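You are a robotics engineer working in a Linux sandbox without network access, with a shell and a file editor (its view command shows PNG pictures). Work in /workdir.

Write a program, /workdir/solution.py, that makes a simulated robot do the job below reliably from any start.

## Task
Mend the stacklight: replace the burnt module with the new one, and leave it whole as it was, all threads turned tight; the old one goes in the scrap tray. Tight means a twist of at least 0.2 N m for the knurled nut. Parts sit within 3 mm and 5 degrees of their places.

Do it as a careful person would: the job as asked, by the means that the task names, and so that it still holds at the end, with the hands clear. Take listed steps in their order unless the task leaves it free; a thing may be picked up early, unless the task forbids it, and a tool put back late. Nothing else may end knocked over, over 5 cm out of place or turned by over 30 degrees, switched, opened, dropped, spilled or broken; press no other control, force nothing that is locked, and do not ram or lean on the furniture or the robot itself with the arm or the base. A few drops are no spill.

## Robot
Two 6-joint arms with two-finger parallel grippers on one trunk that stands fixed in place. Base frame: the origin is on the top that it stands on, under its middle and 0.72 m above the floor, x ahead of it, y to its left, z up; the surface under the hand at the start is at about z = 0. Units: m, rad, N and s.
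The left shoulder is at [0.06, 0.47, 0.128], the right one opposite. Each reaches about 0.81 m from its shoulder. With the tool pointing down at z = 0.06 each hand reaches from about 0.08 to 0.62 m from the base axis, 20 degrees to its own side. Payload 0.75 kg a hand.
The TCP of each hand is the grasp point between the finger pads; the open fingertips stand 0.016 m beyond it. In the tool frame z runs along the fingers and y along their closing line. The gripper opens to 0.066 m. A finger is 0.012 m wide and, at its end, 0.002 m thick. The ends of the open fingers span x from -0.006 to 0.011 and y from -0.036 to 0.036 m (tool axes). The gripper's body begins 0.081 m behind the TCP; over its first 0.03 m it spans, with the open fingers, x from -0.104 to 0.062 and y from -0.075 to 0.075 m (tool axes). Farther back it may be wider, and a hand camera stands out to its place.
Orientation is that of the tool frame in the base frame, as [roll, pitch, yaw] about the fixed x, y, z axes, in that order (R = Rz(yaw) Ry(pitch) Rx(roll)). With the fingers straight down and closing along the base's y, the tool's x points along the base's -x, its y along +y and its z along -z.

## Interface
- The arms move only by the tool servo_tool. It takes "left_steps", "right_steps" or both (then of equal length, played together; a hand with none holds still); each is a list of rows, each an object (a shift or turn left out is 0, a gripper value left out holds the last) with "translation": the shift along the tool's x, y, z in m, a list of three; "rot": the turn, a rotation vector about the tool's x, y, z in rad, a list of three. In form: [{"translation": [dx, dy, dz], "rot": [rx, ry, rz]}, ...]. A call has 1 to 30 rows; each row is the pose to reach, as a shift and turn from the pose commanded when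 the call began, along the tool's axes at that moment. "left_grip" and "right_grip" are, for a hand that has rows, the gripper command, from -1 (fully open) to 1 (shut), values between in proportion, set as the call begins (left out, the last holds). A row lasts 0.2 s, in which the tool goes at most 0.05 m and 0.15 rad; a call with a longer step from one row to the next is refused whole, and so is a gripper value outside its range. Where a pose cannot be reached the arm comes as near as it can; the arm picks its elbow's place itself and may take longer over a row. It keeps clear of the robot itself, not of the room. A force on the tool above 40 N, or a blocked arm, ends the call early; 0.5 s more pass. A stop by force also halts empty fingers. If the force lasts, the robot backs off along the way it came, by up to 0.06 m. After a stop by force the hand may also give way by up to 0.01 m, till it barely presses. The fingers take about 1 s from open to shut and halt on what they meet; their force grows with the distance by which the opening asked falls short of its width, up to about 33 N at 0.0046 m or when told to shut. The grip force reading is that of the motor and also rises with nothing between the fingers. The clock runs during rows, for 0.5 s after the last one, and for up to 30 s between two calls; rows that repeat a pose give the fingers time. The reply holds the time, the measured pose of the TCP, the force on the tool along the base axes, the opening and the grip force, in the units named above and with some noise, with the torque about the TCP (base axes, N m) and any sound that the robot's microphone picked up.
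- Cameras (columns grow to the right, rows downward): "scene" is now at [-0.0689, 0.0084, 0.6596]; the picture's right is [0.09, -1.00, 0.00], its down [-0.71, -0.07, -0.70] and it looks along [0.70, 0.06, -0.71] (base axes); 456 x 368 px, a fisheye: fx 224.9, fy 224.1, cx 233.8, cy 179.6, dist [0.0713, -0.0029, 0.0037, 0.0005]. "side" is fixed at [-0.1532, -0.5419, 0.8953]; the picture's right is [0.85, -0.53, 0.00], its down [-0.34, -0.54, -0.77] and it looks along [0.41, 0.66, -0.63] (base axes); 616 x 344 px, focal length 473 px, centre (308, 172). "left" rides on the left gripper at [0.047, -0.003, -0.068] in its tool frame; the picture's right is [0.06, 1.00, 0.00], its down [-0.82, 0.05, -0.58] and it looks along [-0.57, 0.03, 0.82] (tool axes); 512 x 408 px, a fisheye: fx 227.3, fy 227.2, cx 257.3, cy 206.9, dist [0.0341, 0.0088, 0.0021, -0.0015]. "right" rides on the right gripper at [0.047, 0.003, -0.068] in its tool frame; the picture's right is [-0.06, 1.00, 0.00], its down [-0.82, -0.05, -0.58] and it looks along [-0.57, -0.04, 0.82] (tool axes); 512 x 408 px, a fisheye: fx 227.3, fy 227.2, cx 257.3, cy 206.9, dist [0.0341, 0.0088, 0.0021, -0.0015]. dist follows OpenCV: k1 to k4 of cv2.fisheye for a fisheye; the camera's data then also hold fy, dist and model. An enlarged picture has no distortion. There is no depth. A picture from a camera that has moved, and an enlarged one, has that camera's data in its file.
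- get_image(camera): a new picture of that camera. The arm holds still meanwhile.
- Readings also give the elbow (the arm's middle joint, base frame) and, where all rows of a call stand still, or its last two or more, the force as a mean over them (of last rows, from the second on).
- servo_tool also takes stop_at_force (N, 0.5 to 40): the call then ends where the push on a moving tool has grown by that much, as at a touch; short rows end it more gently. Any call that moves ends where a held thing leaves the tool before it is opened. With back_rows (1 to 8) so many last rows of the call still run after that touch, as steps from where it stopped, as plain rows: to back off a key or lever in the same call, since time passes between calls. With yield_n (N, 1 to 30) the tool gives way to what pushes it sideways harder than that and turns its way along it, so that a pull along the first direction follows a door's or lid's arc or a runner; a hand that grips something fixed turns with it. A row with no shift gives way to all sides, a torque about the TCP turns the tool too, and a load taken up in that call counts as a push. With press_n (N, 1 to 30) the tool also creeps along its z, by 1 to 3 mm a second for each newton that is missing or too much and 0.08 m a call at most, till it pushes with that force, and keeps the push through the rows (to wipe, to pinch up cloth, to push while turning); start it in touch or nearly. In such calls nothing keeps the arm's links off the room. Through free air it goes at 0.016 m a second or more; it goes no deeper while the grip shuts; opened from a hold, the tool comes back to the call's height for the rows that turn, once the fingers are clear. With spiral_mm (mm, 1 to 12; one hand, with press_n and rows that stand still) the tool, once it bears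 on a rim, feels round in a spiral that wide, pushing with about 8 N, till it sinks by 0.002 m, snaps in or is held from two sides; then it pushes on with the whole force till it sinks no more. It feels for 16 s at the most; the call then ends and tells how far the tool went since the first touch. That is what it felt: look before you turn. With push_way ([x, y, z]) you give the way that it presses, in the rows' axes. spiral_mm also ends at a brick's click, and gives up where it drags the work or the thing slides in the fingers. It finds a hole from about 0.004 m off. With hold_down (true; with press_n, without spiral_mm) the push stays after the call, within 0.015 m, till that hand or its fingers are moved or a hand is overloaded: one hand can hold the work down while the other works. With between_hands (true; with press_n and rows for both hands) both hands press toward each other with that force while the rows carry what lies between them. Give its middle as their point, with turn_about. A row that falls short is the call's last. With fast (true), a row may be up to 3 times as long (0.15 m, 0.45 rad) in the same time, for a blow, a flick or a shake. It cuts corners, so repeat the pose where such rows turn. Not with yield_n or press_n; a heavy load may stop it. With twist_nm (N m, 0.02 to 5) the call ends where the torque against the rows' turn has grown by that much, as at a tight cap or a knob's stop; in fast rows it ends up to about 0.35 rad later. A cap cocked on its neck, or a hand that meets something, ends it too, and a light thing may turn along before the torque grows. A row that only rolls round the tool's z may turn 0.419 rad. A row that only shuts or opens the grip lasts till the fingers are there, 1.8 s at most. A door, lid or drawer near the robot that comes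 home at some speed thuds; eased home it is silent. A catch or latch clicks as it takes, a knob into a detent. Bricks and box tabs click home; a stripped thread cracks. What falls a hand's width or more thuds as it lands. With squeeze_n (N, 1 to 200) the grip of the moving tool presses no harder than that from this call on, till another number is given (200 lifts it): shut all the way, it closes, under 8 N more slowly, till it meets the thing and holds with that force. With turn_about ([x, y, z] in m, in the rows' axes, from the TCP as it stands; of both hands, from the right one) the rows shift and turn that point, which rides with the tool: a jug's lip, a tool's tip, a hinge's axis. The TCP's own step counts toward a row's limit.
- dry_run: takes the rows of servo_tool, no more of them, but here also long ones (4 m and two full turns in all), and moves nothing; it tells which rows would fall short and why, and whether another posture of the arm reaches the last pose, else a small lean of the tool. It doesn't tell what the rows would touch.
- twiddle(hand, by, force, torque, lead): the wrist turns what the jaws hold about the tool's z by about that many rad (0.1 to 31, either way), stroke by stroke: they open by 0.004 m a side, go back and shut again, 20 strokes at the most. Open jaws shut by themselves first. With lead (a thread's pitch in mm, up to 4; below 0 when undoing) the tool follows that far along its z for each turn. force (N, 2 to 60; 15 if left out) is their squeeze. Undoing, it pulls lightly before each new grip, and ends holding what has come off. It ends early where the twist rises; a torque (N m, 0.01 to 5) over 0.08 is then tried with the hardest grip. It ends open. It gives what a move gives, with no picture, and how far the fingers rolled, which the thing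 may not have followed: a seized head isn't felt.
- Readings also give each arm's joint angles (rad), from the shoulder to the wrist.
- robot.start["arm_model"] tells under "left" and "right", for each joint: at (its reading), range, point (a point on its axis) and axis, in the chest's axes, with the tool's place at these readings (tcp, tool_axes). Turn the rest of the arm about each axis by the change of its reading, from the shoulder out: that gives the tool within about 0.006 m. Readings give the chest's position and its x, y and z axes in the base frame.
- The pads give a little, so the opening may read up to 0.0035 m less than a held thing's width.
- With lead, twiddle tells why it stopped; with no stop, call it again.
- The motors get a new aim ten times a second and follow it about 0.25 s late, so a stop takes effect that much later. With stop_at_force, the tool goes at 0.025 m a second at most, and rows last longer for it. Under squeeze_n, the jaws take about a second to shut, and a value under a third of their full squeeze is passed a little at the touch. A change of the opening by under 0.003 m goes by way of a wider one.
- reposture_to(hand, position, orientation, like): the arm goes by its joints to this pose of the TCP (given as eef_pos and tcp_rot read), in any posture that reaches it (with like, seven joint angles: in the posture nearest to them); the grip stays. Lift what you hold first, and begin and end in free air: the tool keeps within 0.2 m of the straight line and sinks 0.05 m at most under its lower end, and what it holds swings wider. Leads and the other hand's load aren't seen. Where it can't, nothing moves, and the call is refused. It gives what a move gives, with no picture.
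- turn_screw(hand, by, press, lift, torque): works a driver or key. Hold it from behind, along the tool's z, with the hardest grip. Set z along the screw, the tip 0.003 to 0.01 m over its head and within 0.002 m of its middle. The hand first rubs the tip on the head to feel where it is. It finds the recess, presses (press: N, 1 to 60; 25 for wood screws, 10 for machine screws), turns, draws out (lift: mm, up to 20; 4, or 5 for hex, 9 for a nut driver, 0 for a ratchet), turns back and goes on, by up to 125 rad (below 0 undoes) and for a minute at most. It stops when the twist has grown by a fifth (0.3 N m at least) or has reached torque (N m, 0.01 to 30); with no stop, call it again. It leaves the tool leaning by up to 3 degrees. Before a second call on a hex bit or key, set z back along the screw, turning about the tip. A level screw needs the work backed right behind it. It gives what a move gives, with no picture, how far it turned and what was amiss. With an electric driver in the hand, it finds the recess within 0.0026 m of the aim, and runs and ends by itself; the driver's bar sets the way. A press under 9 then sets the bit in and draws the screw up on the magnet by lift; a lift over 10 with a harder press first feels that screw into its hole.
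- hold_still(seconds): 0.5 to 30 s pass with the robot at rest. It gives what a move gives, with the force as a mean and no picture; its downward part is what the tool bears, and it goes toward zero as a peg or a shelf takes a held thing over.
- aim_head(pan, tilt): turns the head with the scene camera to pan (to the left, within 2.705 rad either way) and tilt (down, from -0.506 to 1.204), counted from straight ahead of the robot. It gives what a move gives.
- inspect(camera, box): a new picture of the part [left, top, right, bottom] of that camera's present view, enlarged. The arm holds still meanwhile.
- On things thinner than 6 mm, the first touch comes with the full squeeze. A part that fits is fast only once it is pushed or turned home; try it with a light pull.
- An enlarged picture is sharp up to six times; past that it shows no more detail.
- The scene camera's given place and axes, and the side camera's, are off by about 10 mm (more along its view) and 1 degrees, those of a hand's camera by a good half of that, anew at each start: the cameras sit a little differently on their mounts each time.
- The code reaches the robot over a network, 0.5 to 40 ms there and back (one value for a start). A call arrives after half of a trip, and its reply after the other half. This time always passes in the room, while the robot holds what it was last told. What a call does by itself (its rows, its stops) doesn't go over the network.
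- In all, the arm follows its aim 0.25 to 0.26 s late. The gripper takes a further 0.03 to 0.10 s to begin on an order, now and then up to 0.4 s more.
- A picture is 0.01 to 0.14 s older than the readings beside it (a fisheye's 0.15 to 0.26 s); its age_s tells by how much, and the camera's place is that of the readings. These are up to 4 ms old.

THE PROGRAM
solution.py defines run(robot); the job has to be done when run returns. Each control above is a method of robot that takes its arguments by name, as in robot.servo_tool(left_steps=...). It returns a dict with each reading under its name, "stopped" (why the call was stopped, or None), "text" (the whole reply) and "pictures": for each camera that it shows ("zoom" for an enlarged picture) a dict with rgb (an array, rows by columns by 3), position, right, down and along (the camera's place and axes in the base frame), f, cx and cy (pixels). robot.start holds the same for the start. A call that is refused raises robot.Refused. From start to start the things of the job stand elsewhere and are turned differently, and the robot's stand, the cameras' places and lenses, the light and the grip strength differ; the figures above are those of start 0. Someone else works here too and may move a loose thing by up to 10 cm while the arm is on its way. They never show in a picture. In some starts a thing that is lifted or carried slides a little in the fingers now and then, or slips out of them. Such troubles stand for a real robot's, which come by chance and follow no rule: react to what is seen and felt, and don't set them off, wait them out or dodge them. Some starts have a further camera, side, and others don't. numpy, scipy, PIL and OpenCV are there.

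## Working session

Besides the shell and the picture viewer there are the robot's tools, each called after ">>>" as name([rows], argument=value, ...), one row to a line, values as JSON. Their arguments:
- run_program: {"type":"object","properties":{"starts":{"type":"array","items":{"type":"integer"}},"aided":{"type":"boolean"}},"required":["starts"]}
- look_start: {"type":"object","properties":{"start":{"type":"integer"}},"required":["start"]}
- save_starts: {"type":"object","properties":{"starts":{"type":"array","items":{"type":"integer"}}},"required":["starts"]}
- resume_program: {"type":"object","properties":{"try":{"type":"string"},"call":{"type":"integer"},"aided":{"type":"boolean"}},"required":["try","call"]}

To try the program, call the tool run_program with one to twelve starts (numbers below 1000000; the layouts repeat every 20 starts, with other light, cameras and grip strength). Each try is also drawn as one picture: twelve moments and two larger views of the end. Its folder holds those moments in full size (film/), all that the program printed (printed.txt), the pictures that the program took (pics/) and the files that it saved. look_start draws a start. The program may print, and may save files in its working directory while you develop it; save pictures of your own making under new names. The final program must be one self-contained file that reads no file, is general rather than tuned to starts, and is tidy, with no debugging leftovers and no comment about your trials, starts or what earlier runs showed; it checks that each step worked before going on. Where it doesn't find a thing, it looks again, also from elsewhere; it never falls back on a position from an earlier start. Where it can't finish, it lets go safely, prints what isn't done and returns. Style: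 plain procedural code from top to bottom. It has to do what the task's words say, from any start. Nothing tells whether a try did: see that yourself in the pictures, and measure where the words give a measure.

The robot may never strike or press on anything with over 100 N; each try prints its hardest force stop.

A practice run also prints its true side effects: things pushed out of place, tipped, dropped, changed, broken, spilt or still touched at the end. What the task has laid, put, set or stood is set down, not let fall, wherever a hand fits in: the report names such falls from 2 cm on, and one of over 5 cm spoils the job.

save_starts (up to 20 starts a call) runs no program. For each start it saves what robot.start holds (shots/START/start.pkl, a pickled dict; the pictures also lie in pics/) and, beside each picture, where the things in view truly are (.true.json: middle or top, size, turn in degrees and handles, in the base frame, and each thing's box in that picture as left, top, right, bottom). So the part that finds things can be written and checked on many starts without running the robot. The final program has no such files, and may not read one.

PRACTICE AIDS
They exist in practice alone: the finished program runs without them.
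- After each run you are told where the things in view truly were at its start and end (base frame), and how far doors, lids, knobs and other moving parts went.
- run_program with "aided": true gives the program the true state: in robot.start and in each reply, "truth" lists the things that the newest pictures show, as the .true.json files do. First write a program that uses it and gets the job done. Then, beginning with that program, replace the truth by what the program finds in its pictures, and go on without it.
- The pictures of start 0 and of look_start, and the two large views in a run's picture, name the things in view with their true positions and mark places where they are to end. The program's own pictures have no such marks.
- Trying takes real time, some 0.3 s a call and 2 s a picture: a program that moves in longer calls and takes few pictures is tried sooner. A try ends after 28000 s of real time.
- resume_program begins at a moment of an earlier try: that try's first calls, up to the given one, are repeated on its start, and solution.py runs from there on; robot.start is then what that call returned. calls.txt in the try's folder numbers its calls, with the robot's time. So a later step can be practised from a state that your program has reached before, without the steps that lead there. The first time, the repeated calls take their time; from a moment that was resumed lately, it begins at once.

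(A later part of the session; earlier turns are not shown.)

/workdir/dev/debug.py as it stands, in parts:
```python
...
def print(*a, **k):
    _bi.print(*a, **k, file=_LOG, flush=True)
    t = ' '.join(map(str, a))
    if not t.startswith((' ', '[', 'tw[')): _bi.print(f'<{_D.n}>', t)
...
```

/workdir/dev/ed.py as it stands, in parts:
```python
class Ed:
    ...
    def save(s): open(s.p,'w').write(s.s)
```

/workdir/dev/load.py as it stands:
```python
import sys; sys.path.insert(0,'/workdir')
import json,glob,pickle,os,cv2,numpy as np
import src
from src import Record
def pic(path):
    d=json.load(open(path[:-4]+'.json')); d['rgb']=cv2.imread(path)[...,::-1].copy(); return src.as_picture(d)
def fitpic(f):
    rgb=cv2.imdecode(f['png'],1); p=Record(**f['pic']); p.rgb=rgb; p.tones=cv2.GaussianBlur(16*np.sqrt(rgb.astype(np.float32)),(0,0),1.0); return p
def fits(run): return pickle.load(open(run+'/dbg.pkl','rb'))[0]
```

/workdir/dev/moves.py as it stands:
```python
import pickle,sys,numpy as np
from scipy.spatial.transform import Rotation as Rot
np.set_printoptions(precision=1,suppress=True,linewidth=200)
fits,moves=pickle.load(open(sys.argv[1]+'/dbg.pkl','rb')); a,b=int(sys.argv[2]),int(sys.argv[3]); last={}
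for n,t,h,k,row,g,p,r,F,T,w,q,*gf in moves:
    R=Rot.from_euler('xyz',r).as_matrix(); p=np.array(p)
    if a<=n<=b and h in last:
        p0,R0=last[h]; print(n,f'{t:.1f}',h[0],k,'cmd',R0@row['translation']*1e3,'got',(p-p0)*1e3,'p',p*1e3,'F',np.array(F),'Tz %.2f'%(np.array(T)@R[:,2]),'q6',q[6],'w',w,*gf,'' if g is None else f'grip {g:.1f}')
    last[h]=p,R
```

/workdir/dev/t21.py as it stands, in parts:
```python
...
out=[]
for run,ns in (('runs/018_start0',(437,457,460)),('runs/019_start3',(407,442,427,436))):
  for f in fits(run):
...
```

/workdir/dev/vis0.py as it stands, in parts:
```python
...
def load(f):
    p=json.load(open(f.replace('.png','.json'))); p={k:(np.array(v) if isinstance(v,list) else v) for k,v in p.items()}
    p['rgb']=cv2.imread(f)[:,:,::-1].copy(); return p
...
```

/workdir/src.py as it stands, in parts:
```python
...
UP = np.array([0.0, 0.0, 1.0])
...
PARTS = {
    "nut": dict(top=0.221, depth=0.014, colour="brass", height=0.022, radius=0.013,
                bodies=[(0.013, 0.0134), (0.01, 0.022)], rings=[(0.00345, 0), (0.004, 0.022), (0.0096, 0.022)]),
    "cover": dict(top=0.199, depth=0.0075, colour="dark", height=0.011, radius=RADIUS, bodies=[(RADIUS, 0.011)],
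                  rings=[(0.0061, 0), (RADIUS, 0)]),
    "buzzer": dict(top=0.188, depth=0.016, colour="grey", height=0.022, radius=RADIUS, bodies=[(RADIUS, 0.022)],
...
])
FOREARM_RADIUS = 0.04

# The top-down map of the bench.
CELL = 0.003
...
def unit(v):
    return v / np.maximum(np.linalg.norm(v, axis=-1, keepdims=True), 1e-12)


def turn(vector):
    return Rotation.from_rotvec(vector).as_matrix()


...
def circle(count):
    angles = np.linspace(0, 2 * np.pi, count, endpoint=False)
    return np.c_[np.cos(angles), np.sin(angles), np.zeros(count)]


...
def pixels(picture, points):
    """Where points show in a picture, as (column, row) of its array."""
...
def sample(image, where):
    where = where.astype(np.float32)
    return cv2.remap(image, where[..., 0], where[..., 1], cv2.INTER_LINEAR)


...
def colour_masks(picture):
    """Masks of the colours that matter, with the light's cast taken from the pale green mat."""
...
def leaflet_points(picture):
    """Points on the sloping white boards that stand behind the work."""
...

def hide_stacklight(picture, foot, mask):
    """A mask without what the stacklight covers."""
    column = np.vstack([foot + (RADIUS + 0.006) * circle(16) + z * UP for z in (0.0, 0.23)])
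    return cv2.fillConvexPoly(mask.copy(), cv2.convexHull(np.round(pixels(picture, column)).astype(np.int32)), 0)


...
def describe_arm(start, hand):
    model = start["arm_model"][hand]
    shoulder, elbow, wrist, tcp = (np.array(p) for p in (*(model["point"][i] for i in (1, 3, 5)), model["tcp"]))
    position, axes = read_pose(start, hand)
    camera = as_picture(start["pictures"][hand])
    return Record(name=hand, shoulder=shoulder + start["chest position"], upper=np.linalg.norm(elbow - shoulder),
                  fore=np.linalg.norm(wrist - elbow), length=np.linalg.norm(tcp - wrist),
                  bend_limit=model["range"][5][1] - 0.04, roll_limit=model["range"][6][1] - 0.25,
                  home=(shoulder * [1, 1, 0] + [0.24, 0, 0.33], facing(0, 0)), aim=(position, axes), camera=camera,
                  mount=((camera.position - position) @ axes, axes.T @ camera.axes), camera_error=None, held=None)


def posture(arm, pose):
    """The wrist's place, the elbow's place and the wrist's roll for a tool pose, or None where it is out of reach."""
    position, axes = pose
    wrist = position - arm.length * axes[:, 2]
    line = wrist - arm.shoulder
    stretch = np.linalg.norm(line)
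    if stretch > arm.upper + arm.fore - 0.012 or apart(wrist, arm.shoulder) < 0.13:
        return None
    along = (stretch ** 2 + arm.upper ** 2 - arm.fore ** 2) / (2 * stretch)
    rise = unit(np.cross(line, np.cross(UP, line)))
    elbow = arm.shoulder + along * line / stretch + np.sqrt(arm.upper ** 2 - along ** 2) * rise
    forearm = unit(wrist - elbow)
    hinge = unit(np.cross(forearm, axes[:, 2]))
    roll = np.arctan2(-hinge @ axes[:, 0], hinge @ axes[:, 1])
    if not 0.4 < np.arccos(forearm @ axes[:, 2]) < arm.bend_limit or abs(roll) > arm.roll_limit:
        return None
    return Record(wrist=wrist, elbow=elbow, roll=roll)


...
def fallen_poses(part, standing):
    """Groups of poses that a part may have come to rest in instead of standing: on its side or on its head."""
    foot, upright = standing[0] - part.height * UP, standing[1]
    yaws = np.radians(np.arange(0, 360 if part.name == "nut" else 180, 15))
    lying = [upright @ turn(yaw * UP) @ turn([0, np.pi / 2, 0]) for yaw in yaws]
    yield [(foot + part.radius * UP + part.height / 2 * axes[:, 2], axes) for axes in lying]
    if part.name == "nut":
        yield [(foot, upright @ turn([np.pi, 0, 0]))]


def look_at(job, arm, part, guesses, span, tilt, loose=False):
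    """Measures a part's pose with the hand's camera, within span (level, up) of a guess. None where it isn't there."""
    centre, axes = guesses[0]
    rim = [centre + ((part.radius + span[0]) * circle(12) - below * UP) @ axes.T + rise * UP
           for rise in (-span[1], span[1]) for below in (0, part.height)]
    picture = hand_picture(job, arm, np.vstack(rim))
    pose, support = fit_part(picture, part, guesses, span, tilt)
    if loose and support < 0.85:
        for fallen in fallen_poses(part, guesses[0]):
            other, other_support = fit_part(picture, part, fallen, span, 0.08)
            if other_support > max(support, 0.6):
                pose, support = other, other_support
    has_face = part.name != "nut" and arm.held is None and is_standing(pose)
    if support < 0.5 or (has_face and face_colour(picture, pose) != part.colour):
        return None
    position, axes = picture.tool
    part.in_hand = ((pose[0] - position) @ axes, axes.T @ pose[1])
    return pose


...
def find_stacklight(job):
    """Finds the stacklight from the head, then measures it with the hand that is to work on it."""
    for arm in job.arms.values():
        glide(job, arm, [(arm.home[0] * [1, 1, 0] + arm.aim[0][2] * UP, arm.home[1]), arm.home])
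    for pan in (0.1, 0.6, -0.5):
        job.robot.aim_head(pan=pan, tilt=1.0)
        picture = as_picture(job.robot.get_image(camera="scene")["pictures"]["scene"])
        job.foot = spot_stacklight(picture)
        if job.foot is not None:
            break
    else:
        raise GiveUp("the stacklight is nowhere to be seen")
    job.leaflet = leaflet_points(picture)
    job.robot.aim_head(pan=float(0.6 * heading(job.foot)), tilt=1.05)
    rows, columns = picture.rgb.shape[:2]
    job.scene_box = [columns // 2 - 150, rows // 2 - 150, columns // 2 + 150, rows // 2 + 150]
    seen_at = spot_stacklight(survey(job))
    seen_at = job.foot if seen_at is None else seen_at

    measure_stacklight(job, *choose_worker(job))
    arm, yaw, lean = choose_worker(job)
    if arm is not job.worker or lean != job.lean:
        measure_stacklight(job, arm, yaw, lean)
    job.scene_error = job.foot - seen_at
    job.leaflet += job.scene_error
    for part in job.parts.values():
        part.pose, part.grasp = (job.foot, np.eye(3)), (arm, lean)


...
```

>>> run_program(starts=[0,6,9,16], aided=true)

```text
start 0: the program ran to its end; ended at 679 s after 496 calls; force stops 0; side effects: none; picture: runs/028_start0/film.png
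truly, at the start (base frame, m): green module middle [0.266, 0.14, 0.086], turned -90.0 degrees; new module middle [0.15, 0.075, 0.016], turned 59.0 degrees; red module middle [0.266, 0.14, 0.15], turned -90.0 degrees; buzzer module middle [0.266, 0.14, 0.177], turned -90.0 degrees; stacklight cover middle [0.266, 0.14, 0.193], turned -90.0 degrees; knurled nut middle [0.266, 0.14, 0.21], turned -90.0 degrees; burnt module middle [0.266, 0.14, 0.118], turned -90.0 degrees; scrap tray top [0.341, -0.015, 0.004], turned -90.0 degrees; thumb nut middle [0.216, -0.43, 0.011], turned -90.0 degrees; flanged bush middle [0.241, -0.348, 0.018], turned -90.0 degrees; flanged bush middle [0.241, -0.292, 0.018], turned -90.0 degrees; ring gear middle [0.386, -0.27, 0.012], turned -90.0 degrees; gear set leaflet middle [0.615, -0.49, 0.133], turned -90.0 degrees; flanged bush middle [0.241, -0.236, 0.018], turned -90.0 degrees; flanged bush middle [0.241, -0.18, 0.018], turned -90.0 degrees; stacklight leaflet middle [0.559, 0.063, 0.133], turned -90.0 degrees
truly, at the end (base frame, m): green module middle [0.266, 0.14, 0.086], turned -90.0 degrees; new module middle [0.131, 0.285, 0.016], turned -79.0 degrees; red module middle [0.266, 0.14, 0.15], turned -90.0 degrees; buzzer module middle [0.266, 0.14, 0.177], turned -90.0 degrees; stacklight cover middle [0.266, 0.14, 0.193], turned -90.0 degrees; knurled nut middle [0.266, 0.14, 0.21], turned -165.0 degrees; burnt module middle [0.266, 0.14, 0.118], turned -90.0 degrees; scrap tray top [0.341, -0.015, 0.004], turned -90.0 degrees; thumb nut middle [0.216, -0.43, 0.011], turned -90.0 degrees; flanged bush middle [0.241, -0.348, 0.018], turned -90.0 degrees; flanged bush middle [0.241, -0.292, 0.018], turned -90.0 degrees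; ring gear middle [0.386, -0.27, 0.012], turned -90.0 degrees; gear set leaflet middle [0.615, -0.49, 0.133], turned -90.0 degrees; flanged bush middle [0.241, -0.236, 0.018], turned -90.0 degrees; flanged bush middle [0.241, -0.18, 0.018], turned -90.0 degrees
<142> toppled nut
<279> toppled new module
<495> Stopped: test over. Not done: take the nut off; take the cover off; take the buzzer off; take the red module off; put the burnt module in the scrap tray; put the new module on; put the red module on; put the buzzer on; put the cover on; screw the nut tight.
<496> END t 679.4 calls 496

start 6: the program ran to its end; ended at 252 s after 166 calls; force stops 0; side effects: none; picture: runs/028_start6/film.png
truly, at the start (base frame, m): green module middle [0.266, 0.14, 0.086], turned -90.0 degrees; new module middle [0.289, 0.237, 0.016], turned 167.0 degrees; red module middle [0.266, 0.14, 0.15], turned -90.0 degrees; buzzer module middle [0.266, 0.14, 0.177], turned -90.0 degrees; stacklight cover middle [0.266, 0.14, 0.193], turned -90.0 degrees; knurled nut middle [0.266, 0.14, 0.21], turned -90.0 degrees; burnt module middle [0.266, 0.14, 0.118], turned -90.0 degrees; scrap tray top [0.341, -0.015, 0.004], turned -90.0 degrees; thumb nut middle [0.216, -0.43, 0.011], turned -90.0 degrees; flanged bush middle [0.241, -0.348, 0.018], turned -90.0 degrees; flanged bush middle [0.241, -0.292, 0.018], turned -90.0 degrees; ring gear middle [0.386, -0.27, 0.012], turned -90.0 degrees; stacklight leaflet middle [0.53, 0.2, 0.133], turned -96.0 degrees; gear set leaflet middle [0.615, -0.49, 0.133], turned -90.0 degrees; flanged bush middle [0.241, -0.236, 0.018], turned -90.0 degrees; flanged bush middle [0.241, -0.18, 0.018], turned -90.0 degrees
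truly, at the end (base frame, m): green module middle [0.266, 0.14, 0.086], turned -90.0 degrees; new module middle [0.289, 0.237, 0.016], turned 167.0 degrees; red module middle [0.266, 0.14, 0.15], turned -90.0 degrees; buzzer module middle [0.266, 0.14, 0.177], turned -90.0 degrees; stacklight cover middle [0.266, 0.14, 0.194], turned -90.0 degrees; knurled nut middle [0.13, 0.197, 0.013], turned 139.0 degrees; burnt module middle [0.266, 0.14, 0.118], turned -90.0 degrees; scrap tray top [0.341, -0.015, 0.004], turned -90.0 degrees; stacklight leaflet middle [0.53, 0.2, 0.133], turned -96.0 degrees; scrap tray middle [0.341, -0.015, 0.018], turned -90.0 degrees; socket middle [0.016, 0.08, 0.014], turned -96.0 degrees; thumb nut middle [0.216, -0.43, 0.011], turned -90.0 degrees; flanged bush middle [0.241, -0.348, 0.018], turned -90.0 degrees; flanged bush middle [0.241, -0.292, 0.018], turned -90.0 degrees; ring gear middle [0.386, -0.27, 0.012], turned -90.0 degrees; gear set leaflet middle [0.615, -0.49, 0.133], turned -90.0 degrees
<139> toppled nut
<166> Traceback (most recent call last):
  File "solution.py", line 1639, in run
    _run0(_Rob(robot))
    ~~~~~^^^^^^^^^^^^^
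  File "solution.py", line 1547, in run
    bring(job, parts[steps[0][0]], steps[0][1])
    ~~~~~^^^^^^^^^^^^^^^^^^^^^^^^^^^^^^^^^^^^^^
  File "solution.py", line 1673, in bring
    if int(_rs * 1e4) % 2 == 0: topple(job, part)
                                ~~~~~~^^^^^^^^^^^
  File "solution.py", line 1648, in topple
    arm, axes = find_on_bench(job, part); clear_the_view(job); picture = survey(job)
    ^^^^^^^^^
TypeError: cannot unpack non-iterable NoneType object

<166> END t 252.2 calls 166

start 9: the program ran to its end; ended at 611 s after 416 calls; force stops 0; side effects: none; picture: runs/028_start9/film.png
truly, at the start (base frame, m): green module middle [0.316, -0.01, 0.086], turned -90.0 degrees; new module middle [0.394, 0.034, 0.016], turned 146.0 degrees; red module middle [0.316, -0.01, 0.15], turned -90.0 degrees; buzzer module middle [0.316, -0.01, 0.177], turned -90.0 degrees; stacklight cover middle [0.316, -0.01, 0.193], turned -90.0 degrees; knurled nut middle [0.316, -0.01, 0.21], turned -90.0 degrees; burnt module middle [0.316, -0.01, 0.118], turned -90.0 degrees; scrap tray top [0.258, -0.129, 0.004], turned 88.0 degrees; scrap tray middle [0.258, -0.129, 0.018], turned 88.0 degrees; socket middle [0.066, -0.07, 0.014], turned -96.0 degrees; flanged bush middle [0.291, -0.33, 0.018], turned -90.0 degrees; flanged bush middle [0.291, -0.386, 0.018], turned -90.0 degrees; stacklight leaflet middle [0.593, -0.034, 0.133], turned -77.0 degrees
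truly, at the end (base frame, m): green module middle [0.316, -0.011, 0.086], turned -94.0 degrees; new module middle [0.163, -0.006, 0.016], turned -43.0 degrees; red module middle [0.316, -0.011, 0.15], turned -98.0 degrees; buzzer module middle [0.315, -0.009, 0.177], turned -147.0 degrees; stacklight cover middle [0.315, -0.009, 0.194], turned -140.0 degrees; knurled nut middle [0.15, -0.231, 0.011], turned 87.0 degrees; burnt module middle [0.316, -0.011, 0.118], turned -96.0 degrees; scrap tray top [0.258, -0.129, 0.004], turned 88.0 degrees; flanged bush middle [0.291, -0.498, 0.018], turned -90.0 degrees; flanged bush middle [0.291, -0.442, 0.018], turned -90.0 degrees; flanged bush middle [0.291, -0.386, 0.018], turned -90.0 degrees; thumb nut middle [0.266, -0.58, 0.011], turned -90.0 degrees; flanged bush middle [0.291, -0.33, 0.018], turned -90.0 degrees; ring gear middle [0.436, -0.42, 0.012], turned -90.0 degrees; socket middle [0.066, -0.07, 0.014], turned -96.0 degrees; scrap tray middle [0.258, -0.129, 0.018], turned 88.0 degrees
<225> toppled nut
<265> toppled nut
<416> Traceback (most recent call last):
  File "solution.py", line 1639, in run
    _run0(_Rob(robot))
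    ~~~~~^^^^^^^^^^^^^
  File "solution.py", line 1547, in run
    bring(job, parts[steps[0][0]], steps[0][1])
    ~~~~~^^^^^^^^^^^^^^^^^^^^^^^^^^^^^^^^^^^^^^
  File "solution.py", line 1677, in bring
    topple(job, new); _bring0(job, new, 'bench')
    ~~~~~~^^^^^^^^^^
  File "solution.py", line 1648, in topple
    arm, axes = find_on_bench(job, part); clear_the_view(job); picture = survey(job)
                ~~~~~~~~~~~~~^^^^^^^^^^^
  File "solution.py", line 1101, in find_on_bench
    hover = hover_over(job, part, picture)
  File "solution.py", line 1078, in hover_over
    travel(job, arm, pose)
    ~~~~~~^^^^^^^^^^^^^^^^
  File "solution.py", line 588, in travel
    follow_route(job, other, other.home)
    ~~~~~~~~~~~~^^^^^^^^^^^^^^^^^^^^^^^^
  File "solution.py", line 601, in follow_route
    glide(job, arm, route)
    ~~~~~^^^^^^^^^^^^^^^^^
  File "solution.py", line 571, in glide
    raise Setback(f"the {arm.name} arm was stopped on its way")
<run_path>.Setback: the left arm was stopped on its way

<416> END t 610.6 calls 416

start 16: the program ran to its end; ended at 1087 s after 655 calls; force stops 0; side effects: none; picture: runs/028_start16/film.png
truly, at the start (base frame, m): green module middle [0.316, 0.14, 0.086], turned -90.0 degrees; new module middle [0.225, -0.056, 0.016], turned 43.0 degrees; red module middle [0.316, 0.14, 0.15], turned -90.0 degrees; buzzer module middle [0.316, 0.14, 0.177], turned -90.0 degrees; stacklight cover middle [0.316, 0.14, 0.193], turned -90.0 degrees; knurled nut middle [0.316, 0.14, 0.21], turned -90.0 degrees; burnt module middle [0.316, 0.14, 0.118], turned -90.0 degrees; scrap tray top [0.391, -0.015, 0.004], turned -90.0 degrees; thumb nut middle [0.266, -0.43, 0.011], turned -90.0 degrees; flanged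 bush middle [0.291, -0.348, 0.018], turned -90.0 degrees; flanged bush middle [0.291, -0.292, 0.018], turned -90.0 degrees; flanged bush middle [0.291, -0.236, 0.018], turned -90.0 degrees; ring gear middle [0.436, -0.27, 0.012], turned -90.0 degrees; stacklight leaflet middle [0.584, 0.131, 0.133], turned -93.0 degrees; flanged bush middle [0.291, -0.18, 0.018], turned -90.0 degrees; gear set leaflet middle [0.665, -0.49, 0.133], turned -90.0 degrees
truly, at the end (base frame, m): green module middle [0.316, 0.14, 0.086], turned -90.0 degrees; new module middle [0.142, 0.249, 0.016], turned 128.0 degrees; red module middle [0.316, 0.14, 0.15], turned -90.0 degrees; buzzer module middle [0.316, 0.14, 0.177], turned -90.0 degrees; stacklight cover middle [0.316, 0.14, 0.193], turned -90.0 degrees; knurled nut middle [0.316, 0.14, 0.21], turned 83.0 degrees; burnt module middle [0.316, 0.14, 0.118], turned -90.0 degrees; scrap tray top [0.391, -0.015, 0.004], turned -90.0 degrees; thumb nut middle [0.266, -0.43, 0.011], turned -90.0 degrees; flanged bush middle [0.291, -0.348, 0.018], turned -90.0 degrees; flanged bush middle [0.291, -0.292, 0.018], turned -90.0 degrees; flanged bush middle [0.291, -0.236, 0.018], turned -90.0 degrees; ring gear middle [0.436, -0.27, 0.012], turned -90.0 degrees; flanged bush middle [0.291, -0.18, 0.018], turned -90.0 degrees; gear set leaflet middle [0.665, -0.49, 0.133], turned -90.0 degrees
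<143> toppled nut
<202> toppled nut
<377> toppled new module
<415> Setback: the new module is no longer under the hand.
<654> Stopped: test over. Not done: take the nut off; take the cover off; take the buzzer off; take the red module off; put the burnt module in the scrap tray; put the new module on; put the red module on; put the buzzer on; put the cover on; screw the nut tight.
<655> END t 1086.7 calls 655
```

```bash
cd /workdir && cat > dev/lg.sh <<'EOF'
#!/bin/sh
# lg.sh run from to : compact log between call numbers
python3 - "$@" <<'P'
import sys,re
run,a,b=sys.argv[1],int(sys.argv[2]),int(sys.argv[3]); n=0
for l in open(f'/workdir/runs/{run}/log.txt'):
    m=re.match(r'\s*\[(\d+)',l)
    if m: n=int(m.group(1))
    if a<=n<=b:
        l=re.sub(r'tw\[[^\]]*\] ','',l); l=re.sub(r' tilt=\[[^\]]*\]| hand=\[[^\]]*\]| yaw \S+','',l); l=re.sub(r'\s+',' ',l).replace('[ ','[').replace(' ]',']'); print(l.strip()[:170])
P
EOF
chmod +x dev/lg.sh; dev/lg.sh 028_start0 142 232; echo; dev/lg.sh 028_start6 139 166; echo;  dev/lg.sh 028_start9 410 416
```

```text
[142] t=180.7 pick_up nut
camera left [5. -1.4 2.4] 0.94
attitudes [0.43, 0.5, 0.51] axis [-0.03 0.01 1.]
[146] look nut q=0.43 REJECT d=[-19.1 -7.8 4.1] true [0.259, 0.281, 0.013] tilt 71 err [-113.8 -210.9 2.1]
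camera left [5. -1.4 2.4] 0.43
attitudes [0.5, 0.7, 0.44] axis [0.95 0.27 0.13]
[150] look nut q=0.70 d=[7.8 10. -15.4] true [0.259, 0.281, 0.013] tilt 71 err [-1.7 2.1 -7.9]
[150] t=211.5 tip_over nut
[152] t=224.2 move_fallen nut
camera left [5. -1.4 2.4] 0.7
[156] look nut q=0.55 d=[1.1 -3.6 5.7] true [0.259, 0.281, 0.013] tilt 71 err [-0.2 -1.6 3.7]
[159] look nut q=0.81 d=[-0.8 0.7 -1.5] true [0.259, 0.281, 0.013] tilt 71 err [-2.3 -1.4 -0.1]
[162-169] lower f0=4.1 lead=0.0 off=[0. -0.1 -0.4] F=[1.4, -0.7, 5.0]
[174] t=260.1 put_down left
[175-181] lower f0=3.8 lead=4.2 off=[0.7 -0.3 15.] F=[-4.6, 3.6, 20.8]
[183] t=267.5 pick_up nut
camera left [5. -1.4 2.4] 0.81
[187] look nut q=0.92 d=[-1.2 -0.7 -4.1] true [0.193, 0.224, 0.011] tilt 0 err [-3.2 0.4 -4.1]
[190] look nut q=0.90 d=[0.3 -0.3 1.1] true [0.193, 0.224, 0.011] tilt 0 err [-3.1 0.3 -3.]
[191-197] lower f0=3.7 lead=0.0 off=[0.1 -0. 0.4] F=[-0.7, -1.1, 5.8]
[199] t=284.1 park left nut
[203] look nut q=0.84 d=[-1.1 1. 2.9] true [0.106, 0.221, 0.075] tilt 3 err [-1.5 -2.2 -1.6]
[205-212] lower f0=4.6 lead=1.8 off=[-0. -0.3 19.] F=[0.1, -0.3, 11.1]
[214] t=301.4 pick_up new module
camera left [5. -1.4 2.4] 0.84
[218] look new module q=0.98 d=[-4.3 2.4 -0.3] true [0.15, 0.075, 0.016] tilt 0 err [-2.7 -0.8 -0.3]
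[221] look new module q=0.93 d=[-0.2 0.1 0.1] true [0.15, 0.075, 0.016] tilt 0 err [-2.8 -0.7 -0.2]
[222-227] lower f0=4.0 lead=0.0 off=[-0.1 0.1 0.] F=[-0.4, -1.9, 4.0]
[229] t=321.0 park left new module

[143] look nut q=0.67 d=[28.4 -9.4 -12.7] true [0.13, 0.197, 0.013] tilt 71 err [176.6 18. -14.7]
camera left [5.3 0.4 -12.5] 0.67
attitudes [0.21, 0.24, 0.15] axis [0.02 0.07 1.]
[147] look nut q=0.21 REJECT d=[-6. 7.1 -11.7] true [0.13, 0.197, 0.013] tilt 71 err [170.2 24.9 -26.5]
camera left [5.3 0.4 -12.5] 0.21
attitudes [0.38, 0.35, 0.22] axis [-0.01 0.06 1.]
[152] look nut q=0.38 REJECT d=[-4.1 -30. 10.2] true [0.13, 0.197, 0.013] tilt 71 err [129. -11.7 8.3]
camera left [5.3 0.4 -12.5] 0.38
attitudes [0.49, 0.35, 0.36] axis [-0.04 0.03 1.]
[166] look nut q=0.49 REJECT d=[2.6 -25.8 16.] true [0.13, 0.197, 0.013] tilt 71 err [136. -4.1 14.]
Traceback (most recent call last):
File "solution.py", line 1639, in run
_run0(_Rob(robot))
~~~~~^^^^^^^^^^^^^
File "solution.py", line 1547, in run
bring(job, parts[steps[0][0]], steps[0][1])
~~~~~^^^^^^^^^^^^^^^^^^^^^^^^^^^^^^^^^^^^^^
File "solution.py", line 1673, in bring
if int(_rs * 1e4) % 2 == 0: topple(job, part)
~~~~~~^^^^^^^^^^^
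File "solution.py", line 1648, in topple
arm, axes = find_on_bench(job, part); clear_the_view(job); picture = survey(job)
^^^^^^^^^
TypeError: cannot unpack non-iterable NoneType object

END t 252.2 calls 166

[416] t=610.6 STOP stopped in row 18 (left hand): the arm was blocked (upper arm on something outside); the commanded pose is now the measured one ['the left upper arm le
Traceback (most recent call last):
File "solution.py", line 1639, in run
_run0(_Rob(robot))
~~~~~^^^^^^^^^^^^^
File "solution.py", line 1547, in run
bring(job, parts[steps[0][0]], steps[0][1])
~~~~~^^^^^^^^^^^^^^^^^^^^^^^^^^^^^^^^^^^^^^
File "solution.py", line 1677, in bring
topple(job, new); _bring0(job, new, 'bench')
~~~~~~^^^^^^^^^^
File "solution.py", line 1648, in topple
arm, axes = find_on_bench(job, part); clear_the_view(job); picture = survey(job)
~~~~~~~~~~~~~^^^^^^^^^^^
File "solution.py", line 1101, in find_on_bench
hover = hover_over(job, part, picture)
File "solution.py", line 1078, in hover_over
travel(job, arm, pose)
~~~~~~^^^^^^^^^^^^^^^^
File "solution.py", line 588, in travel
follow_route(job, other, other.home)
~~~~~~~~~~~~^^^^^^^^^^^^^^^^^^^^^^^^
File "solution.py", line 601, in follow_route
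glide(job, arm, route)
~~~~~^^^^^^^^^^^^^^^^^
File "solution.py", line 571, in glide
raise Setback(f"the {arm.name} arm was stopped on its way")
<run_path>.Setback: the left arm was stopped on its way

END t 610.6 calls 416
```

```bash
cd /workdir && grep "STOP" runs/028_start9/log.txt | cut -c1-330; head -22 runs/028_start9/log.txt | grep -v look | cut -c1-150;  dev/lg.sh 028_start9 36 75 | grep look;  dev/lg.sh 028_start9 385 415 | grep -v camera; python3 dev/moves.py runs/028_start9 413 416; python3 - <<'EOF'
import pickle,numpy as np
m=pickle.load(open('/workdir/runs/028_start9/dbg.pkl','rb'))[1]
for x in m[-3:]: print(x[0],x[11])
EOF
ls runs/028_start6/pics | tail -12
```

```text
   [170] t=267.5 STOP None ['right hand out of reach, approached as far as the arm can: row 3 (row 3: joint 3 at its end (1 is at the shoulder); short by 0.009 m and 0.0 rad)']
   [416] t=610.6 STOP stopped in row 18 (left hand): the arm was blocked (upper arm on something outside); the commanded pose is now the measured one ['the left upper arm leant on something, up to 37 N', 'hardest press of base, trunk or arm so far: 33 N']
[0] t=0.0 find_stacklight
[6] t=4.7 choose_worker
   -> left [-60.  15.]
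   camera left [ 1.1 -0.8 -2.2] 1.0
   upright [ 2.27 -0.8 ] 0.82
   upright [ 2.21 -0.72] 0.91
   upright [ 2.24 -0.68] 0.94
[23] t=25.2 choose_worker
   -> right [60. 15.]
   camera right [-1.5  1.6 14.4] 0.99
   upright [ 2.04 -1.43] 0.89
   upright [ 2.28 -1.19] 0.91
   upright [ 2.67 -1.03] 0.98
   -> scene_error [ 0.0202 -0.0132  0.    ] nut [ 0.3162 -0.0102  0.222 ]
[41] t=47.3 unscrew
[41] t=47.3 stroke_span
[39] look nut q=0.86 d=[0.5 0.5 -0.1] true [0.316, -0.01, 0.21] tilt 0 err [-0.4 0. 1.]
[44] look nut q=0.85 d=[-0.7 0.2 -3.1] true [0.316, -0.01, 0.21] tilt 0 err [-0.9 0.1 0.9]
[47] look nut q=0.90 d=[0.7 -0.2 0.4] true [0.316, -0.01, 0.21] tilt 0 err [-0.3 -0.1 1.3]
[54] look nut q=0.90 d=[1.2 -2.3 -2.5] true [0.316, -0.01, 0.21] tilt 0 err [1. -2.3 -1.2]
[61] look nut q=0.92 d=[0.2 -0.1 0.6] true [0.316, -0.01, 0.21] tilt 0 err [1.2 -2.4 -0.6]
[68] look nut q=0.88 d=[0.4 0.2 0.7] true [0.316, -0.01, 0.211] tilt 0 err [1.6 -2.2 -0.8]
[75] look nut q=0.90 d=[-0.1 -0.5 0.2] true [0.316, -0.01, 0.211] tilt 0 err [1.5 -2.7 -0.7]
[386] look new module q=0.97 d=[-0.2 0.1 -0.2] true [0.394, 0.034, 0.016] tilt 0 err [-2.3 1.1 2.3]
[389] look new module q=0.95 d=[2. 0.7 -0.2] true [0.394, 0.034, 0.016] tilt 0 err [-0.1 1.8 2.1]
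[390-396] lower f0=4.3 lead=0.0 off=[0.7 1.1 0.1] F=[2.5, -1.8, 3.3]
[398] t=583.2 park left new module
[403] look new module q=0.95 d=[0.8 -2. 0.5] true [0.165, -0.005, 0.07] tilt 1 err [2.1 5. 0.7]
[405-412] lower f0=1.7 lead=2.9 off=[-0.4 -0.3 21.6] F=[1.7, -10.9, 11.4]
413 603.5 l 1 cmd [-0.  -0.   2.9] got [ 0.   0.  -2.2] p [162.7  -5.4  34.6] F [-0.6  0.4  2.9] Tz -0.01 q6 -0.466 w 0.066 0.0 grip -1.0
414 605.2 l 6 cmd [-0.7 -0.8 70. ] got [-1.2  1.  55.9] p [161.5  -4.4  90.5] F [-0.2  2.5 -6. ] Tz 0.00 q6 -0.489 w 0.066 0.0 
416 610.6 l 25 cmd [139.1 466.  242.5] got [ 80.7 270.6 125. ] p [242.2 266.2 215.5] F [2.  2.5 1.5] Tz 0.02 q6 0.033 w 0.066 0.1 
413 [1.408, 0.862, 0.0, 0.909, -0.124, 1.756, -0.466]
414 [1.408, 0.857, 0.0, 0.742, -0.127, 1.962, -0.489]
416 [0.843, -0.398, 0.0, 2.019, -0.003, 1.344, 0.033]
181_zoom.json
181_zoom.png
185_left.json
185_left.png
188_left.json
188_left.png
191_left.json
191_left.png
194_zoom.json
194_zoom.png
197_zoom.json
197_zoom.png
```

```bash
cd /workdir && ls runs/028_start9/film shots/9/pics; python3 - <<'EOF'
import cv2,glob,numpy as np
f=sorted(glob.glob('runs/028_start9/film/*.png')); a=[cv2.imread(x) for x in f[-2:]]; print([x.shape for x in a])
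a=[cv2.resize(x,(760,int(760*x.shape[0]/x.shape[1]))) for x in a]; h=min(x.shape[0] for x in a)
z=sorted(glob.glob('runs/028_start6/pics/*zoom.png')); 
import json
z=[x for x in z if json.load(open(x[:-4]+'.json'))['position'][2]>0.5]; print(z[-3:])
b=[cv2.resize(cv2.imread(x),(760,760))[60:560] for x in (z[-3],z[-1])]
cv2.imwrite('dev/m.png',np.vstack([np.hstack([x[:h] for x in a]),np.hstack(b)]))
EOF
```

```text
runs/028_start9/film:
00_0s.png
01_17s.png
02_51s.png
03_77s.png
04_102s.png
05_147s.png
06_187s.png
07_263s.png
08_326s.png
09_407s.png
10_578s.png
11_611s.png

shots/9/pics:
000_left.json
000_left.png
000_left.true.json
000_right.json
000_right.png
000_right.true.json
000_scene.json
000_scene.png
000_scene.true.json
000_side.json
000_side.png
000_side.true.json
[(400, 640, 3), (400, 640, 3)]
['runs/028_start6/pics/167_zoom.png', 'runs/028_start6/pics/178_zoom.png', 'runs/028_start6/pics/194_zoom.png']
```

View /workdir/dev/m.png

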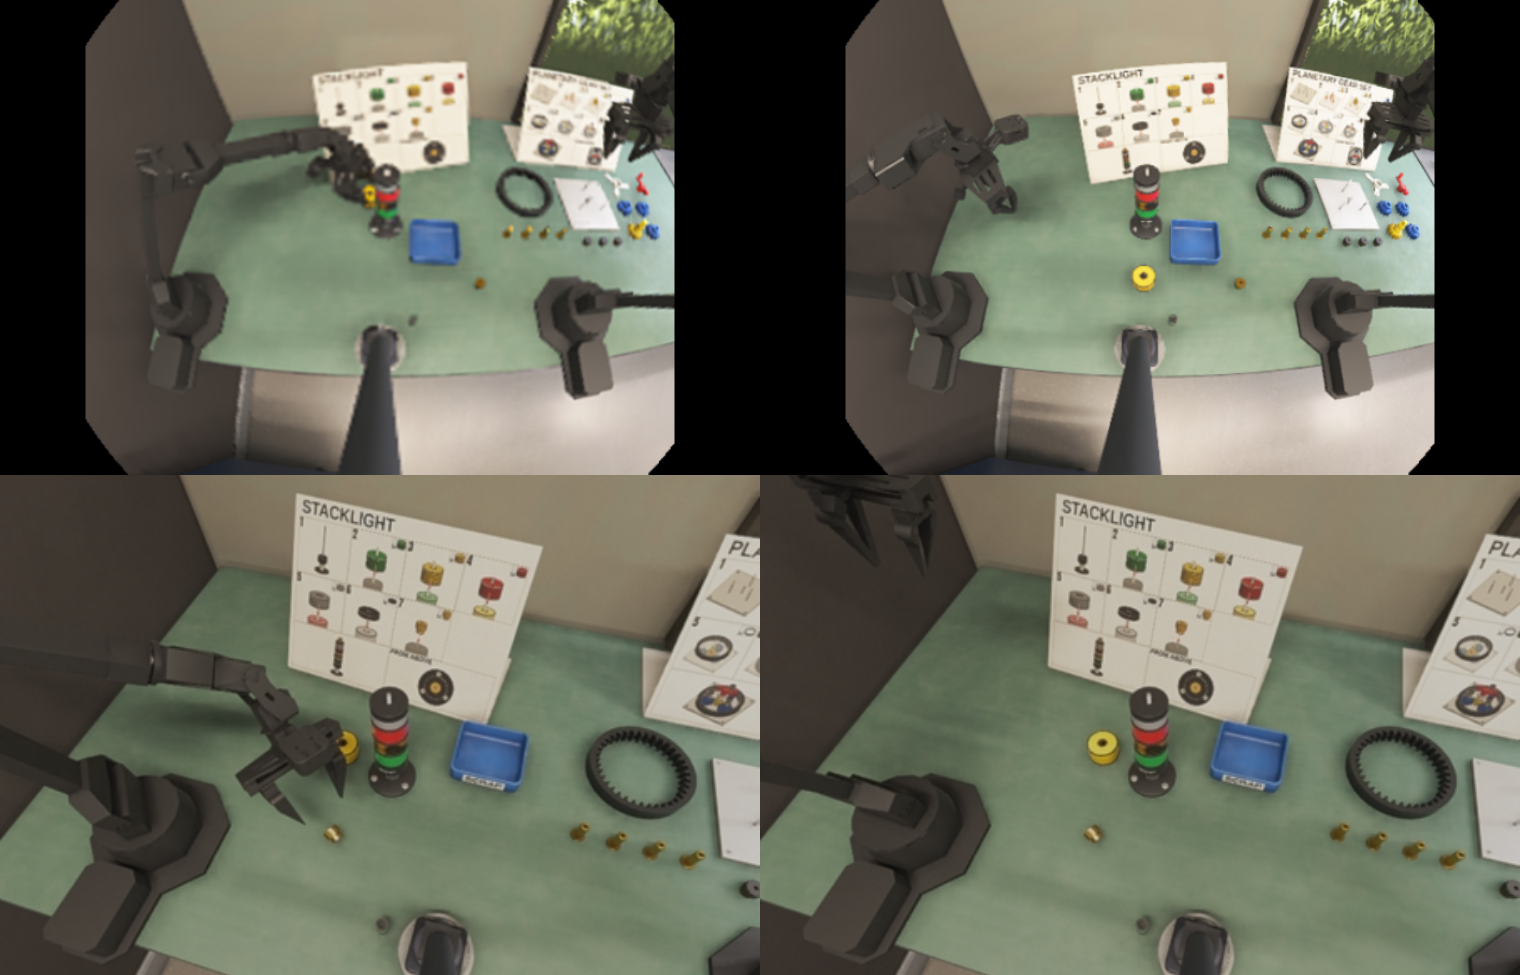

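```bash
cd /workdir && python3 - <<'EOF'
from dev.ed import Ed
e=Ed()
e.sub('''def hide_stacklight(picture, foot, mask):''','''def room_outboard(picture, arm):
    """How far the mat reaches beyond an arm's shoulder, where a wall may stand."""
    out = np.arange(0, 0.4, 0.005)
    lines = [[[x, arm.shoulder[1] + np.sign(arm.shoulder[1]) * y, 0] for y in out] for x in np.arange(0.15, 0.7, 0.01)]
    mat = sample(colour_masks(picture)["mat"], pixels(picture, np.array(lines))).mean(0)
    return max([NEAREST_WALL, *out[mat > 0.15]])


def hide_stacklight(picture, foot, mask):''')
e.sub('FOREARM_RADIUS = 0.04\n','FOREARM_RADIUS = 0.04\nNEAREST_WALL = 0.115\n')
e.sub('''mount=((camera.position - position) @ axes, axes.T @ camera.axes), camera_error=None, held=None)''',
'''mount=((camera.position - position) @ axes, axes.T @ camera.axes), camera_error=None, held=None,
                  outboard=NEAREST_WALL)''')
e.sub('''    forearm = unit(wrist - elbow)
''','''    if max(abs(elbow[1]) + 0.075, abs(wrist[1]) + 0.11) > abs(arm.shoulder[1]) + arm.outboard:
        return None
    forearm = unit(wrist - elbow)
''')
e.sub('''    job.leaflet = leaflet_points(picture)
''','''    job.leaflet = leaflet_points(picture)
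    for arm in job.arms.values():
        arm.outboard = room_outboard(picture, arm)
''')
e.rep('''    lying = [upright @ turn(yaw''','''def look_at''','''    for tilt in np.radians([90, 71] if part.name == "nut" else [90]):
        lying = [upright @ turn(yaw * UP) @ turn([0, tilt, 0]) for yaw in yaws]
        yield [(foot + part.radius * UP + part.height / 2 * axes[:, 2], axes) for axes in lying]
    if part.name == "nut":
        yield [(foot, upright @ turn([np.pi, 0, 0]))]


''')
e.save()
EOF
cat > dev/t23.py <<'EOF'
from load import *
from src import *
np.set_printoptions(precision=2,suppress=True,linewidth=200)
for run in sorted(glob.glob('runs/02[38]_start*')):
    p=pic(sorted(glob.glob(run+'/pics/*_scene.png'))[1 if len(glob.glob(run+'/pics/*_scene.png'))>1 else 0])
    print(run[5:],[round(float(room_outboard(p,Record(shoulder=np.array([0.06,y,0.128])))),3) for y in (0.47,-0.47)],end='; ')
print()
P={n:Record(name=n,**v) for n,v in PARTS.items()}; out=[]
for run in sorted(glob.glob('runs/028_start*'))+['runs/019_start3']:
  for f in fits(run):
    t=f.get('truth')
    if f['tag'] in P and t and t.get('tilt',0)>30 and not f['held'] and (np.linalg.norm(f['c'][:2]-t['centre'][:2])<0.03 or f['q']>0.55):
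        print(run[5:],f['n'],f['tag'][:3],t['tilt'],round(f['q'],2),f['span'][0],'err',((f['c']-f['R'][:,2]*P[f['tag']].height/2-t['centre'])*1e3).round(0),'tilt',np.degrees(np.arccos(f['R'][2,2])).round(0))
        im=cv2.imdecode(f['png'],1)[...,::-1].copy(); p=fitpic(f); m=pixels(p,f['c']-f['R'][:,2]*P[f['tag']].height/2).astype(int); h=int(1.7*P[f['tag']].radius*p.focal[0]/np.linalg.norm(f['c']-p.position)); k=250/(2*h)
        m=np.clip(m,0,im.shape[0]-1)
        im=cv2.resize(cv2.copyMakeBorder(im,h,h,h,h,0)[m[1]:m[1]+2*h,m[0]:m[0]+2*h],(250,250))
        for u in f['uv']: cv2.circle(im,tuple(np.round(((u-m+h+.5)*k-.5)*16).astype(int)),16,(255,0,255),-1,cv2.LINE_AA,4)
        cv2.putText(im,f"{f['n']} {f['q']:.2f}",(3,16),0,0.55,(0,0,0),2); out.append(im)
while len(out)%6: out.append(out[0]*0)
cv2.imwrite('dev/m.png',np.vstack([np.hstack(out[i:i+6]) for i in range(0,len(out),6)]))
EOF
python3 dev/t23.py
```

```text
023_start1 [0.395, 0.375]; 023_start13 [0.25, 0.365]; 023_start2 [0.225, 0.395]; 023_start4 [0.235, 0.395]; 023_start7 [0.28, 0.395]; 023_start9 [0.115, 0.395]; 028_start0 [0.24, 0.395]; 028_start16 [0.245, 0.37]; 028_start6 [0.24, 0.38]; 028_start9 [0.115, 0.395]; 
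028_start0 150 nut 71 0.7 0.03 err [-2.  2. -8.] tilt 82.0
028_start0 156 nut 71 0.55 0.016 err [-0. -2.  4.] tilt 75.0
028_start0 159 nut 71 0.81 0.006 err [-2. -1. -0.] tilt 72.0
028_start0 284 new 90 0.91 0.03 err [ -3.   7. -11.] tilt 90.0
028_start0 289 new 90 0.83 0.016 err [ -1.  -3. -12.] tilt 90.0
028_start0 292 new 90 0.65 0.006 err [-0.  2. -8.] tilt 88.0
028_start16 165 nut 71 0.86 0.03 err [-3.  4. -2.] tilt 73.0
028_start16 172 nut 71 0.68 0.016 err [-1.  4. -4.] tilt 75.0
028_start16 207 nut 180 0.9 0.03 err [-2.  5. -0.] tilt 180.0
028_start16 212 nut 180 0.85 0.016 err [ 1. -0.  0.] tilt 179.0
028_start16 215 nut 180 0.76 0.006 err [1. 0. 1.] tilt 180.0
028_start16 243 nut 90 0.61 0.03 err [-2.  2. -7.] tilt 94.0
028_start16 249 nut 90 0.81 0.016 err [ 1.  1. -1.] tilt 92.0
028_start16 252 nut 90 0.77 0.006 err [0. 1. 2.] tilt 92.0
028_start16 384 new 90 0.28 0.03 err [ 3.  4. -2.] tilt 2.0
028_start16 392 new 90 0.27 0.03 err [ -2.   7. -20.] tilt 5.0
028_start16 400 new 90 0.24 0.03 err [-12.  10. -15.] tilt 4.0
028_start16 408 new 90 0.65 0.03 err [-1.  2. -5.] tilt 96.0
028_start16 415 new 90 0.45 0.016 err [ 7.  6. -5.] tilt 100.0
028_start16 423 new 90 0.31 0.03 err [ 3.  4. -1.] tilt 3.0
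028_start16 431 new 90 0.3 0.03 err [  0.   6. -16.] tilt 1.0
028_start16 439 new 90 0.28 0.03 err [ -0.   1. -12.] tilt 3.0
028_start16 447 new 90 0.62 0.03 err [-3.  2. -7.] tilt 93.0
028_start16 454 new 90 0.56 0.016 err [ 4.  7. -9.] tilt 91.0
028_start16 457 new 90 0.71 0.006 err [ 4.  7. -8.] tilt 88.0
028_start6 143 nut 71 0.67 0.03 err [177.  18. -15.] tilt 3.0
028_start9 229 nut 71 0.72 0.03 err [-3.  3. -5.] tilt 76.0
028_start9 235 nut 71 0.71 0.016 err [-6. -5. -2.] tilt 76.0
028_start9 278 nut 152 0.91 0.03 err [-8.  5. -6.] tilt 177.0
028_start9 285 nut 152 0.8 0.016 err [-9. -5. -7.] tilt 178.0
028_start9 288 nut 152 0.71 0.006 err [-7. -5. -6.] tilt 179.0
028_start9 315 nut 90 0.72 0.03 err [-4.  0.  1.] tilt 90.0
028_start9 321 nut 90 0.87 0.016 err [-4. -8. -3.] tilt 88.0
028_start9 324 nut 90 0.85 0.006 err [-3. -8. -2.] tilt 88.0
019_start3 442 nut 90 0.48 0.03 err [14. 14.  5.] tilt 3.0
```

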